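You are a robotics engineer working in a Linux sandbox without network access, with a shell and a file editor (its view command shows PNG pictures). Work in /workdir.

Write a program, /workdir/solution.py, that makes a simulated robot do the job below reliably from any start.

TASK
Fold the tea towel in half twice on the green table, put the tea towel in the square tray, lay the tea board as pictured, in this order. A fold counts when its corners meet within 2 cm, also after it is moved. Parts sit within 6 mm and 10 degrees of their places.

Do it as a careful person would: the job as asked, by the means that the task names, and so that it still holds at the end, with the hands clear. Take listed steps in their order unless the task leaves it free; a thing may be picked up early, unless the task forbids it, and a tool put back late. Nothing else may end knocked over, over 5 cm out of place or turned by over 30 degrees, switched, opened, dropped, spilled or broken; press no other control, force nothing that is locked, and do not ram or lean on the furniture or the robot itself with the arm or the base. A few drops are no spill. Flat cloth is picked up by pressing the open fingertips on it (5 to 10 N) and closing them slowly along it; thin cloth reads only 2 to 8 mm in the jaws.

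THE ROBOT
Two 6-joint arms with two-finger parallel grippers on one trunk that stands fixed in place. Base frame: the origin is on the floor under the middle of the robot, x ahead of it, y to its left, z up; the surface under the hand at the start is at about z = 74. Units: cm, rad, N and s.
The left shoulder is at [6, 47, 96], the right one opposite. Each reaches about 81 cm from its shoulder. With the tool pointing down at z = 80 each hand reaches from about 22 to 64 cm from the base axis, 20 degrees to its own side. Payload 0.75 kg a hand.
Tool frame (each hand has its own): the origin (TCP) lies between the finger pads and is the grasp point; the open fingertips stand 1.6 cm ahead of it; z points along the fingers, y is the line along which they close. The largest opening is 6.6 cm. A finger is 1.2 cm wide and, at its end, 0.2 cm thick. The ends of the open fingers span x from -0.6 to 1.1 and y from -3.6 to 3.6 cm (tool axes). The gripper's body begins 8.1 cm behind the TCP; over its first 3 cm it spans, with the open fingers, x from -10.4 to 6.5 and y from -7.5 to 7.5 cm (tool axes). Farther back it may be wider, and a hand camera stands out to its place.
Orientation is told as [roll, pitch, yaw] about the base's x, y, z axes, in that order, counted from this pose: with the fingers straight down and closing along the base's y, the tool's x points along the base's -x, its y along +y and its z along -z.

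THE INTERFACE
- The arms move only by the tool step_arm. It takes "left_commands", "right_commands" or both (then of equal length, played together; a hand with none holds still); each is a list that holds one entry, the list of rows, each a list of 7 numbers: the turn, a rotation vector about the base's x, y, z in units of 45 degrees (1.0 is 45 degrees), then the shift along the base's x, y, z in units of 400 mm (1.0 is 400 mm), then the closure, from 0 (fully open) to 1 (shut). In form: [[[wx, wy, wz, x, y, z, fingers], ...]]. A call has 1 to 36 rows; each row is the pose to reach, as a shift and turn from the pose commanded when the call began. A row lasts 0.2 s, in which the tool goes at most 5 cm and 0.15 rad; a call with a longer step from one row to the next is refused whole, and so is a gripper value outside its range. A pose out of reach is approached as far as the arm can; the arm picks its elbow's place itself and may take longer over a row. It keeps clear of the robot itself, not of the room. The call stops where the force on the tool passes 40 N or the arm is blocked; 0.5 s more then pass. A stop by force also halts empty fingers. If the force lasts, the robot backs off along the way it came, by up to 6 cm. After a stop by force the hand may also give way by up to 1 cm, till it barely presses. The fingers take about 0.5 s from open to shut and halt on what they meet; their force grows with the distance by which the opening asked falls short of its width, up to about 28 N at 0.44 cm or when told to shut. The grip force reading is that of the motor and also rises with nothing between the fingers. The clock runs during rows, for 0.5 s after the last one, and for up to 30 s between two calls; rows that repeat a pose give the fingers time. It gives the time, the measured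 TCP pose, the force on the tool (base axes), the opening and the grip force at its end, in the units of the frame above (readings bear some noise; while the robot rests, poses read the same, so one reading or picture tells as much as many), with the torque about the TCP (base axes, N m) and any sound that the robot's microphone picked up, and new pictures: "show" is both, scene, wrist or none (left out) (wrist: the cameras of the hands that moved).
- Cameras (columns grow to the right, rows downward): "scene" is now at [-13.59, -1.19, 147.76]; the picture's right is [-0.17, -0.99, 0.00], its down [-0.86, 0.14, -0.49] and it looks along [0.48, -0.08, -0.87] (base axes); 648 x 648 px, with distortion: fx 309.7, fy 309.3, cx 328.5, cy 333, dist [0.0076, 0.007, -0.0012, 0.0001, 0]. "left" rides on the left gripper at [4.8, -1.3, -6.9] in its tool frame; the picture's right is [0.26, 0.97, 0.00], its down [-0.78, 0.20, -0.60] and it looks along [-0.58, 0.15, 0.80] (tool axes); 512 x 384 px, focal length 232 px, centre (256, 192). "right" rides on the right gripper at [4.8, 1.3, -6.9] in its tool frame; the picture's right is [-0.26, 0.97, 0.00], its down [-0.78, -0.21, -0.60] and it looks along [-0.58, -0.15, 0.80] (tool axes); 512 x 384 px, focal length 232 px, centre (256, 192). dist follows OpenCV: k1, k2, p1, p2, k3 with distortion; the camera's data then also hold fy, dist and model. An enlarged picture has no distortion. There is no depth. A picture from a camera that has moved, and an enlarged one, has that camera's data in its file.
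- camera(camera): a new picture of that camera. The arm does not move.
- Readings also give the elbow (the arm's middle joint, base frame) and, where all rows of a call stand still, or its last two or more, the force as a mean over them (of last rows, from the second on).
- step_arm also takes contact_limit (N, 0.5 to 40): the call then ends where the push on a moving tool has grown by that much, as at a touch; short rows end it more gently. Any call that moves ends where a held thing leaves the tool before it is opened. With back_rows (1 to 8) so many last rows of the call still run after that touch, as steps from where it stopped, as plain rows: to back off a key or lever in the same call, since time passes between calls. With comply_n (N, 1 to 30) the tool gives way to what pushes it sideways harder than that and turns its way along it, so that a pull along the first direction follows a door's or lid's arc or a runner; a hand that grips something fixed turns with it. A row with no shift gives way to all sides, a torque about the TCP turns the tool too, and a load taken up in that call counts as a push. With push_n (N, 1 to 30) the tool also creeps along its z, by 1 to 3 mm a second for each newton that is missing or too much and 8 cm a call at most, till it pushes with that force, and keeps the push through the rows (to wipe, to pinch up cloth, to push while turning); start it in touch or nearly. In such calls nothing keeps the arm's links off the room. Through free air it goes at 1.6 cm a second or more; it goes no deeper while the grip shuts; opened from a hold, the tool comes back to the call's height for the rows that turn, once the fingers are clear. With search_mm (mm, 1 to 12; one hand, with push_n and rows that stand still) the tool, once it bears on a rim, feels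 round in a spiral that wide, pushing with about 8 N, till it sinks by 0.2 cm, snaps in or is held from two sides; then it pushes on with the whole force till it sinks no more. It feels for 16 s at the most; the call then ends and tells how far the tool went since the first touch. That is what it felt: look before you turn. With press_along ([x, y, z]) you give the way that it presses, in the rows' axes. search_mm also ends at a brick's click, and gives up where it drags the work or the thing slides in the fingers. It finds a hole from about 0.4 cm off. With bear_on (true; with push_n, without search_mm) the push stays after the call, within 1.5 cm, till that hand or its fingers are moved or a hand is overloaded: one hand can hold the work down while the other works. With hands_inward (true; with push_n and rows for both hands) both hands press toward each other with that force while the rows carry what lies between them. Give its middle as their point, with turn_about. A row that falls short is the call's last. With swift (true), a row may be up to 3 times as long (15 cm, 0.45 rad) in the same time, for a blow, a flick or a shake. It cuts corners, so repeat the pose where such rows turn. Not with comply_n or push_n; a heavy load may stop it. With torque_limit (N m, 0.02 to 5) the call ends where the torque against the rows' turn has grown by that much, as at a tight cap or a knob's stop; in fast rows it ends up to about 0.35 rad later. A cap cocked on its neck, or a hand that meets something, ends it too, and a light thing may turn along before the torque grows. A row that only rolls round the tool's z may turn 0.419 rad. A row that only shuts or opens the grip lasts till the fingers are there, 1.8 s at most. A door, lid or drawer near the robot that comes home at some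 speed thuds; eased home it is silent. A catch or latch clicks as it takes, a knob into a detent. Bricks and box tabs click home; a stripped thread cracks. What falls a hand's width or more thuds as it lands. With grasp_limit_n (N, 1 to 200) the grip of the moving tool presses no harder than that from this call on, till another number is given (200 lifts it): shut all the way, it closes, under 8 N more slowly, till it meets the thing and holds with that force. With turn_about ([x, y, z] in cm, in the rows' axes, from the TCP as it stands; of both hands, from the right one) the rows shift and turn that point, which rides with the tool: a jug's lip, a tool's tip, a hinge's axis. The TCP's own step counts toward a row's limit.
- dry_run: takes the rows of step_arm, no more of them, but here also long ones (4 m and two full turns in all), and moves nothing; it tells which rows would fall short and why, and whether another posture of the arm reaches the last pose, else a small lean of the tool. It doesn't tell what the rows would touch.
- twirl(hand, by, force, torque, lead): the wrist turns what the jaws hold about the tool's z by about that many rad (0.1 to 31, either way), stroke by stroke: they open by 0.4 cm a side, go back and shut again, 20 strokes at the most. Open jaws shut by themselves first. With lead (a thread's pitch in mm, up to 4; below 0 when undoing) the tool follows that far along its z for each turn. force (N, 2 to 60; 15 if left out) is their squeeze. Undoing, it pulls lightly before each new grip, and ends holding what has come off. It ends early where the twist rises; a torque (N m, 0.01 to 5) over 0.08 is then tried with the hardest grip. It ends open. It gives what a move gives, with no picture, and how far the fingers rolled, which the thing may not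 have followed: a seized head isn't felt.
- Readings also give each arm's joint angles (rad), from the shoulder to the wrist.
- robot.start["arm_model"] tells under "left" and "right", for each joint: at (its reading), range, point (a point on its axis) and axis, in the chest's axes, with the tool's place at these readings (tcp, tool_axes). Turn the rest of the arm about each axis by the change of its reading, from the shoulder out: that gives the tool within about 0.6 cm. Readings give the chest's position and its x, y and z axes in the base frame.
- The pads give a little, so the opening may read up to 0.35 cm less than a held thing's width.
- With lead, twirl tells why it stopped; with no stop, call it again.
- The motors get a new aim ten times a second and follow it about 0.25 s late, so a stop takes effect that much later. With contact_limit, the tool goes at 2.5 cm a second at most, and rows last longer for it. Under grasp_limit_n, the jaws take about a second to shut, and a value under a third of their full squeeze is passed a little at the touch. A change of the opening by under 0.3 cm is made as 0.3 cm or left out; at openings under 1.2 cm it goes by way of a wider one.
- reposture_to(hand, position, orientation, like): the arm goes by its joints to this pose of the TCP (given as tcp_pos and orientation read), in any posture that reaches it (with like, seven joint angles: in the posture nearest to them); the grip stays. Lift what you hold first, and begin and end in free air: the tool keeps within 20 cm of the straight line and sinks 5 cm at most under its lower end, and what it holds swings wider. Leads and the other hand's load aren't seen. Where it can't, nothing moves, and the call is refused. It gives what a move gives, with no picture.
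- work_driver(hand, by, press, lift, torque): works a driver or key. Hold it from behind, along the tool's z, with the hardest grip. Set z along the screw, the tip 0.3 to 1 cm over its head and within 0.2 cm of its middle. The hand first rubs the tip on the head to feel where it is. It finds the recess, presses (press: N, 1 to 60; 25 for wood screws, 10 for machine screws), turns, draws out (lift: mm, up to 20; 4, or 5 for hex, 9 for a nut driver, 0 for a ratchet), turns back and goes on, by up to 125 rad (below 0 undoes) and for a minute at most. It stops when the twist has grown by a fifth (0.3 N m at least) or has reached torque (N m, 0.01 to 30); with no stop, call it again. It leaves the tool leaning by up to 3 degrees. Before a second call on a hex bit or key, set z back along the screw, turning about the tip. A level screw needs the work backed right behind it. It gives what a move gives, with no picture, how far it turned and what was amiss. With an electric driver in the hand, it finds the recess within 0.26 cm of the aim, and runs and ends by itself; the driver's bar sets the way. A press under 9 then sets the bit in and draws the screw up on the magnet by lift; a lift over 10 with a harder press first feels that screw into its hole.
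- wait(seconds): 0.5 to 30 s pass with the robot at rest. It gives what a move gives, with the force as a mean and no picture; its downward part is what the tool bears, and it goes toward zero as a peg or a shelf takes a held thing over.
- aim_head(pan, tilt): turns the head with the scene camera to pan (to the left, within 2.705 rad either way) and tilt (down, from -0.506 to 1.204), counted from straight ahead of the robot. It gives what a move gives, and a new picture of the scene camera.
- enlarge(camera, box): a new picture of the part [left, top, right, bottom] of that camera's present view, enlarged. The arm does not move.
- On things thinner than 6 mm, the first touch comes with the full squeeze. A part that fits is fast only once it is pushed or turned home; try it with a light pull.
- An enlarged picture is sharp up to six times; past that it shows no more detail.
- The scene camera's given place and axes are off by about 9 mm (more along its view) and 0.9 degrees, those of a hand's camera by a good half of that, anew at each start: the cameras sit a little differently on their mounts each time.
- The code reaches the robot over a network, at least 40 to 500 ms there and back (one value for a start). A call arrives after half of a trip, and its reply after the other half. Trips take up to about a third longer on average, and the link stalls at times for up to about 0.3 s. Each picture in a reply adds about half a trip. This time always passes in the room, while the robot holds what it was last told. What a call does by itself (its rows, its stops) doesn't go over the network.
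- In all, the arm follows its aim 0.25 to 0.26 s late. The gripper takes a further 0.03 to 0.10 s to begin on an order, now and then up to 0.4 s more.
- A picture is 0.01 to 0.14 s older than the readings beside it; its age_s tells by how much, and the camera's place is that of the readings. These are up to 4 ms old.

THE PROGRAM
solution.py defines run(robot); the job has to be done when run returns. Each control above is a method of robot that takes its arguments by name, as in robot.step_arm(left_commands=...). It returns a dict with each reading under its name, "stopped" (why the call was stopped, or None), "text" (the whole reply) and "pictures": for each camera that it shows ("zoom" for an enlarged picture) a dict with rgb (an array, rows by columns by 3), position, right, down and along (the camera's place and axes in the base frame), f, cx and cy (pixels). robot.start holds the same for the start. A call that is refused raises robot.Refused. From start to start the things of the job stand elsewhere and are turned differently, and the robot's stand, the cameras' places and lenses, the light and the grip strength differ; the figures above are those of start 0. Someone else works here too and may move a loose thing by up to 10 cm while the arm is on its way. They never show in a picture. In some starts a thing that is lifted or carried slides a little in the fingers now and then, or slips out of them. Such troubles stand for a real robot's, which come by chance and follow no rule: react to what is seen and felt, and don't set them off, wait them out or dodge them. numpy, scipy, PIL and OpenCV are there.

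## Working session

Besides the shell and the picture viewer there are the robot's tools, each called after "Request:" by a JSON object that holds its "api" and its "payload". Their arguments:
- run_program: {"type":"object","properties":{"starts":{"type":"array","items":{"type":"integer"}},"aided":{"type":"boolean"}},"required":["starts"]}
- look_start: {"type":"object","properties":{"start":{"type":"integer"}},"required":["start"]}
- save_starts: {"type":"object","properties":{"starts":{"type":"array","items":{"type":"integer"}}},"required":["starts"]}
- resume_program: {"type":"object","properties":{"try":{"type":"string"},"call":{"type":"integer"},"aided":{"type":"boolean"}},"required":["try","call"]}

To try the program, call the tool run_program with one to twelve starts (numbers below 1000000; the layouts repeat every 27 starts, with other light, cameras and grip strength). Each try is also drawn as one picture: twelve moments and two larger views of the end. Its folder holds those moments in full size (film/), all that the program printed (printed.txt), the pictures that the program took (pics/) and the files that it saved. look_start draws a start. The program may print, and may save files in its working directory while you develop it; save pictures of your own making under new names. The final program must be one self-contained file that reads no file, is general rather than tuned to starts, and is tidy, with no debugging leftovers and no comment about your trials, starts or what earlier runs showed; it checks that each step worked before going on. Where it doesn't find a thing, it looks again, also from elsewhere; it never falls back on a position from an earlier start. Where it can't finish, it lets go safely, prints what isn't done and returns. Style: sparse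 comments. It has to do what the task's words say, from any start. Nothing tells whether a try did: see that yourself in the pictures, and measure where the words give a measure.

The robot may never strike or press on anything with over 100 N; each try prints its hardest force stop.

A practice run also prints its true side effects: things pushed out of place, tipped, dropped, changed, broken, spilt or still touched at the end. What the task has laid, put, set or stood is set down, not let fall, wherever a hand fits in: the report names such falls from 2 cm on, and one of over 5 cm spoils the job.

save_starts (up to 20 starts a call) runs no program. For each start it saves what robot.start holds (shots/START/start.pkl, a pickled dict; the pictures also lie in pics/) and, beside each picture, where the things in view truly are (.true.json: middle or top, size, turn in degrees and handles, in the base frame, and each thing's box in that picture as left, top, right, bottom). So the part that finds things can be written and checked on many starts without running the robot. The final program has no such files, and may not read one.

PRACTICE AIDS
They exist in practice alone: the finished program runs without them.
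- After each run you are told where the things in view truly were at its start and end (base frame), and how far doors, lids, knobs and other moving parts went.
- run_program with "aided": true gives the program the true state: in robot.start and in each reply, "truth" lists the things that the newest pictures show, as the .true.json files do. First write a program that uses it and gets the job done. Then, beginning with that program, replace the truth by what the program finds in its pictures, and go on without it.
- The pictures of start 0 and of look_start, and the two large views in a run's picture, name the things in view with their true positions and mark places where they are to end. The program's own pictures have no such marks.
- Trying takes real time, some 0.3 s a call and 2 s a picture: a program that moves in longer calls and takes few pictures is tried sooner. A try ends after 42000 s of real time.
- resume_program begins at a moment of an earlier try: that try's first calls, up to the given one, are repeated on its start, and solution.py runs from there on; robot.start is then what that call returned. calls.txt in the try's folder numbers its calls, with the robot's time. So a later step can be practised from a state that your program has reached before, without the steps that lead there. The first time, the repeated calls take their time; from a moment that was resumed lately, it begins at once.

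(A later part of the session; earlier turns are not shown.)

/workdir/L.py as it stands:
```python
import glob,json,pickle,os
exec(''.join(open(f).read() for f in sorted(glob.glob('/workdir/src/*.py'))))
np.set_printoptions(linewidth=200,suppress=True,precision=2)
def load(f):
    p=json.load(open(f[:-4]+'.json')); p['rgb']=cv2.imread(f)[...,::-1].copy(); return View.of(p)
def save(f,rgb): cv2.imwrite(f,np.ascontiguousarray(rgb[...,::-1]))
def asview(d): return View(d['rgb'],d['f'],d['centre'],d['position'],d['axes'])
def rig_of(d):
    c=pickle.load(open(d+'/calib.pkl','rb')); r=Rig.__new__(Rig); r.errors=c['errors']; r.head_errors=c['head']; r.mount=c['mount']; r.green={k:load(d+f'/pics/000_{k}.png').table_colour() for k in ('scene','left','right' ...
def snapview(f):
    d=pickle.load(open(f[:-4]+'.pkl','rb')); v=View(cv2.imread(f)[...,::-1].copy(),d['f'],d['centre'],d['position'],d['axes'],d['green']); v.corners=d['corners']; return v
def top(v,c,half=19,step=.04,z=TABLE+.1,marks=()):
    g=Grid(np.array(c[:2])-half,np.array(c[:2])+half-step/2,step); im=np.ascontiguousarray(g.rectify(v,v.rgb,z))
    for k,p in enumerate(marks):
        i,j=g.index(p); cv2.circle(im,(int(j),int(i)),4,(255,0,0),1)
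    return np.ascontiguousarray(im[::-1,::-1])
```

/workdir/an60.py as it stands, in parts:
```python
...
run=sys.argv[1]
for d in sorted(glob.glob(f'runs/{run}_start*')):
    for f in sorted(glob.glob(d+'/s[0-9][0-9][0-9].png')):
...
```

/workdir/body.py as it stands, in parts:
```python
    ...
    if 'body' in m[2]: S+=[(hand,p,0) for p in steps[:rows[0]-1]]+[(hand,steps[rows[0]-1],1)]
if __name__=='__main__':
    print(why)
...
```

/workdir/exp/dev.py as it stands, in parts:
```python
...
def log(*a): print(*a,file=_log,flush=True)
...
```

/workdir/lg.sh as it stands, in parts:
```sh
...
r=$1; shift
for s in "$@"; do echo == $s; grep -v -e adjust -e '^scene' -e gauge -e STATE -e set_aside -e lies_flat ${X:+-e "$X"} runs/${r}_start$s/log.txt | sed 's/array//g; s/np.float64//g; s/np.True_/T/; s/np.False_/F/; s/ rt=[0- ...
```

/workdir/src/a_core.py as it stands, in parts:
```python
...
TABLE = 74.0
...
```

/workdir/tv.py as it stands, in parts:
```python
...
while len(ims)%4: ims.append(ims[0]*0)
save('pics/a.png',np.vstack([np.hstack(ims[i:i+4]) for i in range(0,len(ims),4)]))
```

```bash
cd /workdir && cat > pick.py <<'E'
# pick.py RUN TAG half size cols [starts]: top views of the snap before each '>>> TAG' line
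from L import *
import sys,re
def picks(run,tag,starts=None):
    for d in sorted(glob.glob(f'runs/{run}_start*'),key=lambda d:int(d.split('start')[1])):
        if starts and d.split('start')[1] not in starts: continue
        last=None
        for l in open(d+'/log.txt'):
            m=re.match(r'#(\d+) .* SNAP (\[|None)',l)
            if m: last=f'{d}/s{int(m.group(1)):03d}.png'
            if l.startswith('>>> '+tag) and 'failed' not in l: yield last,l[4:].strip()
if __name__=='__main__':
    run,tag,half,size,cols=sys.argv[1],sys.argv[2],float(sys.argv[3]),int(sys.argv[4]),int(sys.argv[5]); ims=[]
    for f,l in picks(run,tag,sys.argv[6:]):
        v=snapview(f); d=pickle.load(open(f[:-4]+'.pkl','rb')); c=d['middle']
        im=cv2.resize(top(v,c,half,2*half/size,TABLE+(0.7 if tag=='tray' else .2),v.corners),(size,size))
        if tag=='fold1': im=np.ascontiguousarray(im[:,size//5:-size//5])
        cv2.putText(im,f.split('start')[1][:-4],(3,14),0,.5,(255,255,0),1); ims.append(im)
    ims+=[ims[0]*0]*(-len(ims)%cols)
    save('pics/a.png',np.vstack([np.hstack(ims[i:i+cols]) for i in range(0,len(ims),cols)]))
E
python3 pick.py 069 fold1 18 400 8
```

```text
(no output)
```

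View /workdir/pics/a.png

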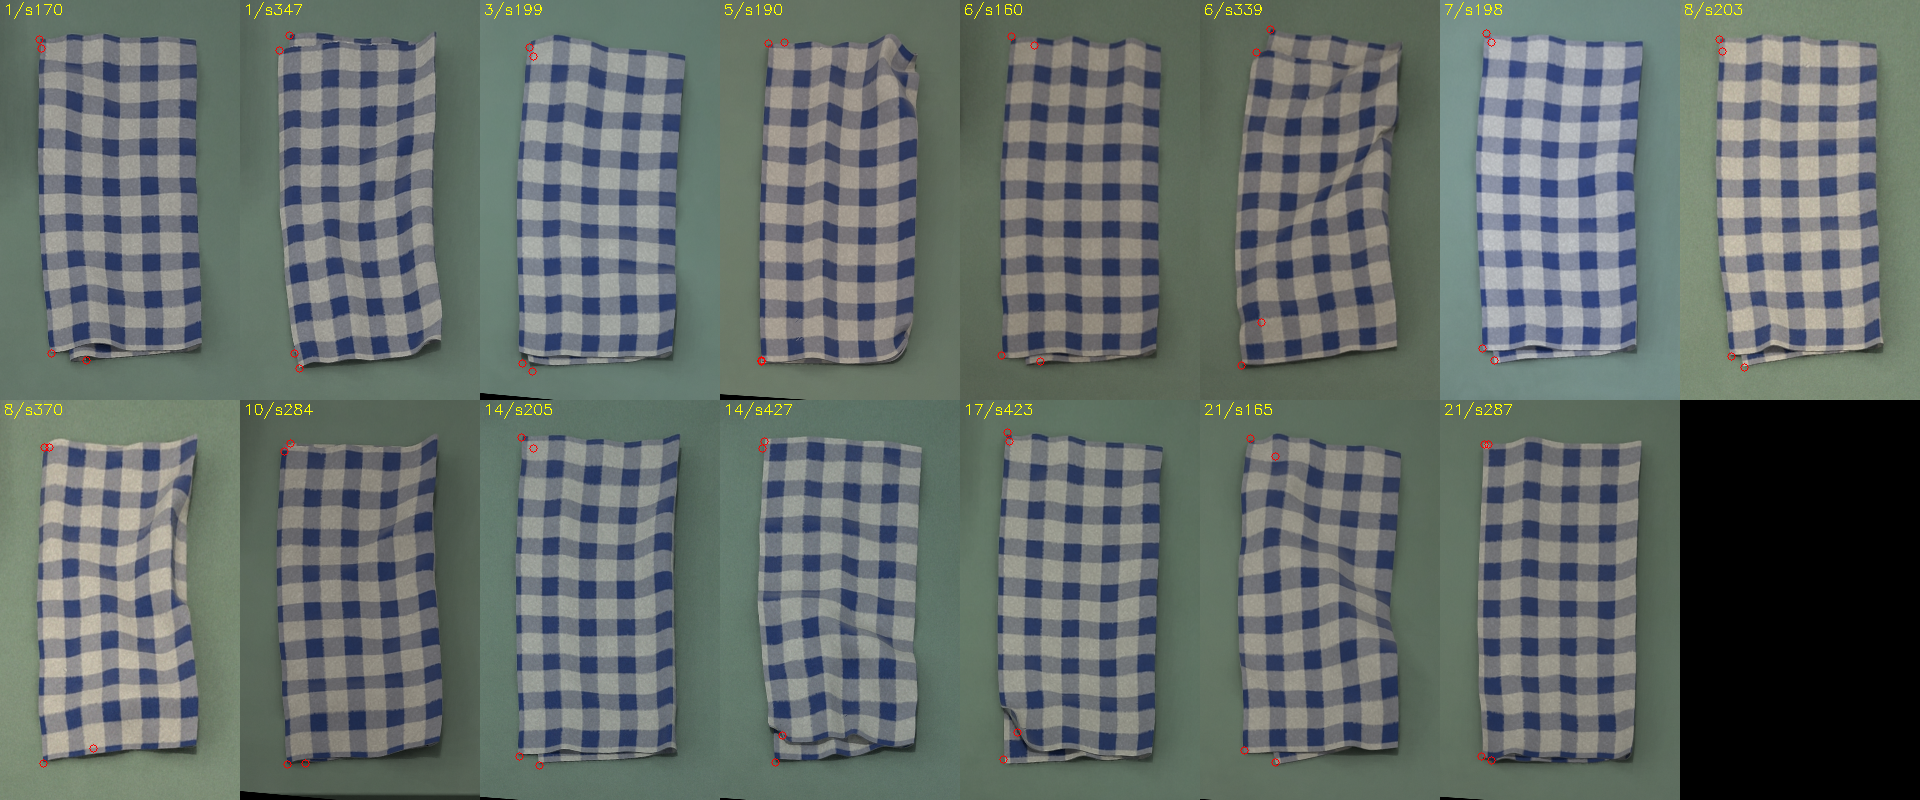

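```bash
cd /workdir && python3 pick.py 069 fold2 13 460 4 && cp pics/a.png pics/b.png && python3 pick.py 069 tray 13 460 3; cat runs/069_start5/calls.txt | sed -n 190,216p | cut -c1-150
```

```text
190 309.1 s enlarge
191 310.5 s wait
192 316.0 s step_arm
193 317.0 s step_arm
194 318.6 s step_arm
195 320.3 s step_arm
196 323.5 s step_arm
197 324.6 s step_arm
198 325.4 s step_arm
199 329.5 s step_arm
200 330.6 s step_arm
201 331.6 s step_arm
202 333.3 s step_arm
203 341.1 s step_arm
204 342.6 s step_arm
205 346.5 s step_arm
206 350.4 s step_arm
207 351.8 s step_arm
208 353.1 s step_arm
209 357.4 s step_arm
210 358.5 s step_arm
211 358.6 s enlarge
212 358.9 s enlarge
213 359.1 s enlarge
214 360.6 s enlarge
215 362.1 s wait
216 363.1 s step_arm
```

View /workdir/pics/b.png

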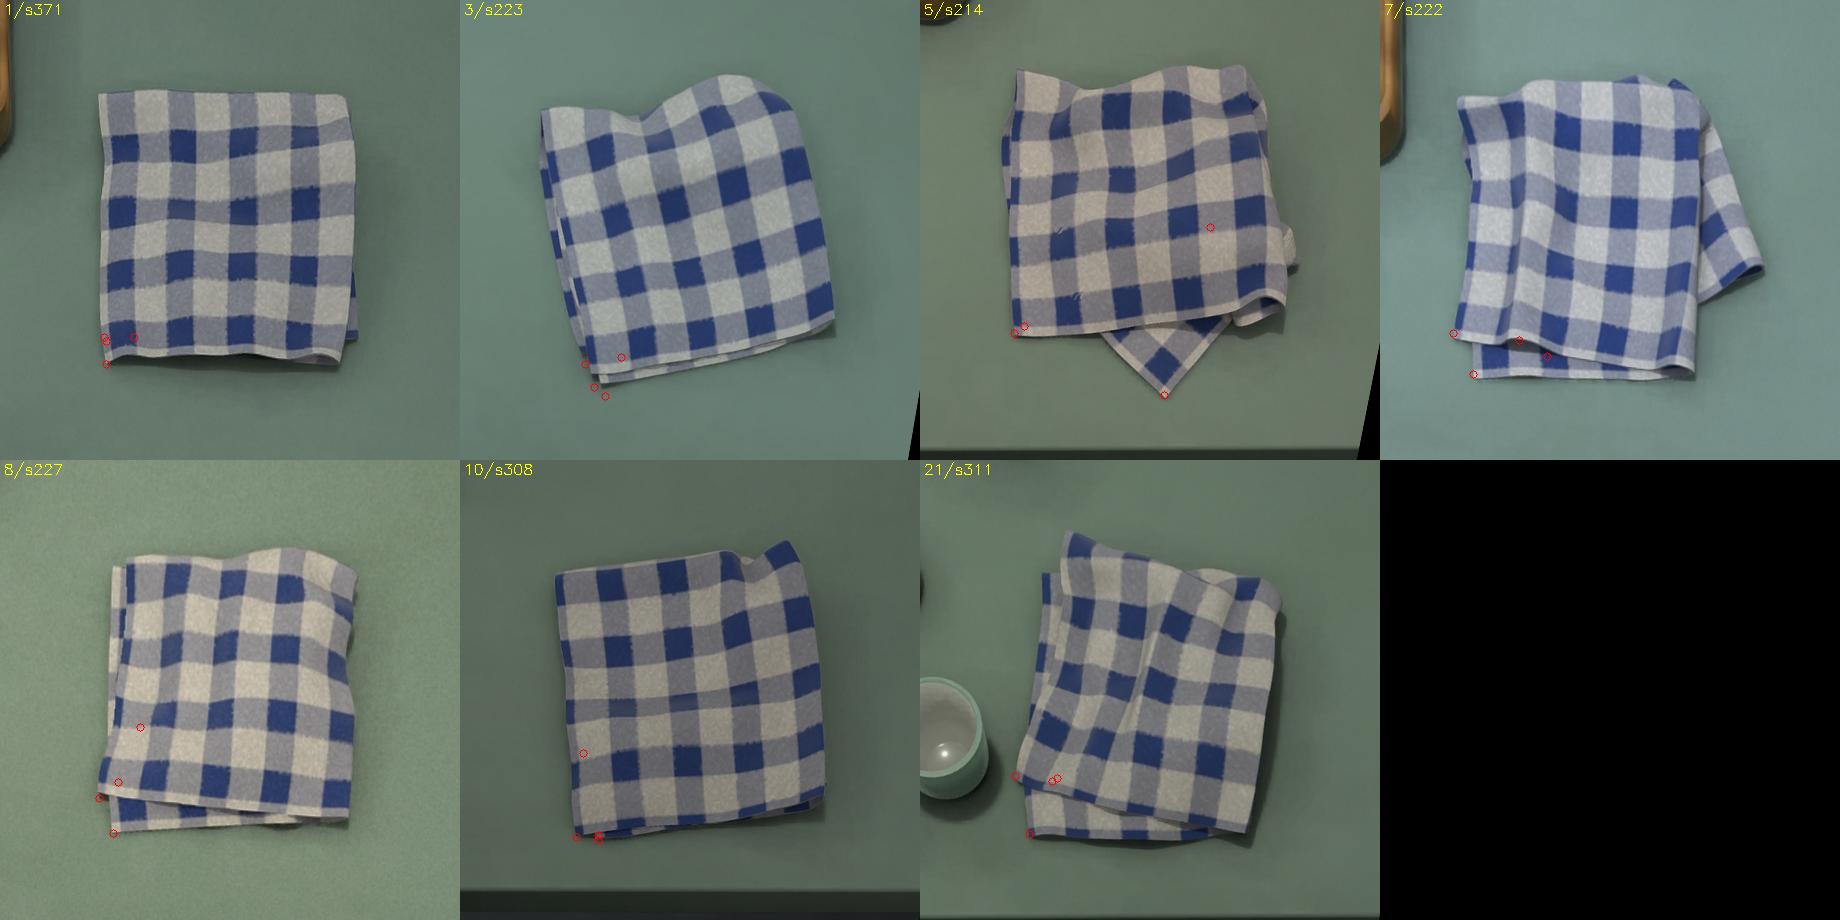

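```bash
cd /workdir && ls -t exp | tr '\n' ' '; grep -l -i "arc" exp/*.py; ls -d runs/02[5-9]* runs/03[0-9]* | tr '\n' ' '; cat exp/t4.py | head -90
```

```text
t3.py r14.py e14.py e13.py e27.py e26.py e25.py e24.py e23.py e22.py e21.py p.py e20.py e18.py h_folder_old.txt t8.py t7.py e19.py t6.py e17.py e16.py t5.py e15.py t4.py dev.py t2.py e12.py e11.py tl.py e10.py e9.py e8.py e5.py e7.py e6.py e4.py e3.py e2.py e1.py lib0.py exp/dev.py
exp/e15.py
exp/lib0.py
exp/t2.py
runs/025_start11 runs/025_start12 runs/025_start14 runs/025_start15 runs/025_start17 runs/025_start19 runs/025_start20 runs/025_start22 runs/026_start1 runs/026_start11 runs/026_start12 runs/026_start13 runs/026_start14 runs/026_start15 runs/026_start17 runs/026_start19 runs/026_start20 runs/026_start22 runs/027_start14 runs/028_start14 runs/029_start14 runs/030_start14 runs/031_start14 runs/032_start14 runs/033_start14 runs/034_start14 runs/035_start14 runs/036_start14 runs/037_start14 runs/038_start14 runs/039_start14 def resume(robot,path):
    d=pickle.load(open(path,'rb')); robot,rig,scene=load_state(robot,path); watch_folder()
    F=Folder.__new__(Folder); F.rig,F.scene,F.porter=rig,scene,Porter(rig,scene); F.place=d['place']; F.home=F.place-2.3*AHEAD; F.room=Room(scene.heights(towel=0))
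    return robot,rig,scene,F
def fingers(rig,h):
    p,a=rig.pose(h); o=rig.opening(h)/2
    return np.round([p+a@(PAD+[0,s*o,0])-[0,0,TABLE] for s in (1,-1)],2).tolist()
_strain=strain
def strain(h,p,a): return _strain(h,p,a)*RELAX
RELAX=1.0
```

```bash
cd /workdir; ls; wc -l src/*.py; cat build.sh; ls exp; ls -d runs/* 2>/dev/null | tail -20
```

```text
L.py
an60.py
body.py
body2.py
body3.py
build.sh
calfit.py
calmod.py
calmod2.py
calplan.py
calrep.py
col.py
cv.py
d1.py
d2.py
data
det.py
dry.py
ed.py
exp
fake.py
ff.py
fr.py
fz.py
kin.py
kinfit.py
last.sh
lg.sh
mont.py
obs.pkl
off.py
pick.py
pics
plans.py
potp.py
prof.py
r.sh
runs
sc.py
seq.py
shots
show_truth.py
sight.pkl
slots
solution.py
src
start0
t.py
tp.py
tp2.py
tv.py
vis.py
zones.py
zz.py
   461 src/a_core.py
   195 src/b_board.py
   129 src/c_things.py
   175 src/d_scene.py
   133 src/e_porter.py
   266 src/f_hands.py
   183 src/g_cloth.py
   645 src/h_folder.py
  2187 total
#!/bin/bash
# build.sh            -> final; build.sh exp/eN.py -> with dev hooks
cd /workdir
if [ -z "$1" ]; then cat src/*.py > solution.py; else cat src/*.py exp/dev.py "$@" > solution.py; fi
python3 -c "import ast;ast.parse(open('solution.py').read())"
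dev.py
e1.py
e10.py
e11.py
e12.py
e13.py
e14.py
e15.py
e16.py
e17.py
e18.py
e19.py
e2.py
e20.py
e21.py
e22.py
e23.py
e24.py
e25.py
e26.py
e27.py
e3.py
e4.py
e5.py
e6.py
e7.py
e8.py
e9.py
h_folder_old.txt
lib0.py
p.py
r14.py
t2.py
t3.py
t4.py
t5.py
t6.py
t7.py
t8.py
tl.py
runs/068_start18
runs/068_start2
runs/068_start21
runs/068_start24
runs/068_start3
runs/068_start4
runs/068_start7
runs/068_start9
runs/069_start1
runs/069_start10
runs/069_start11
runs/069_start14
runs/069_start17
runs/069_start2
runs/069_start21
runs/069_start3
runs/069_start5
runs/069_start6
runs/069_start7
runs/069_start8
```

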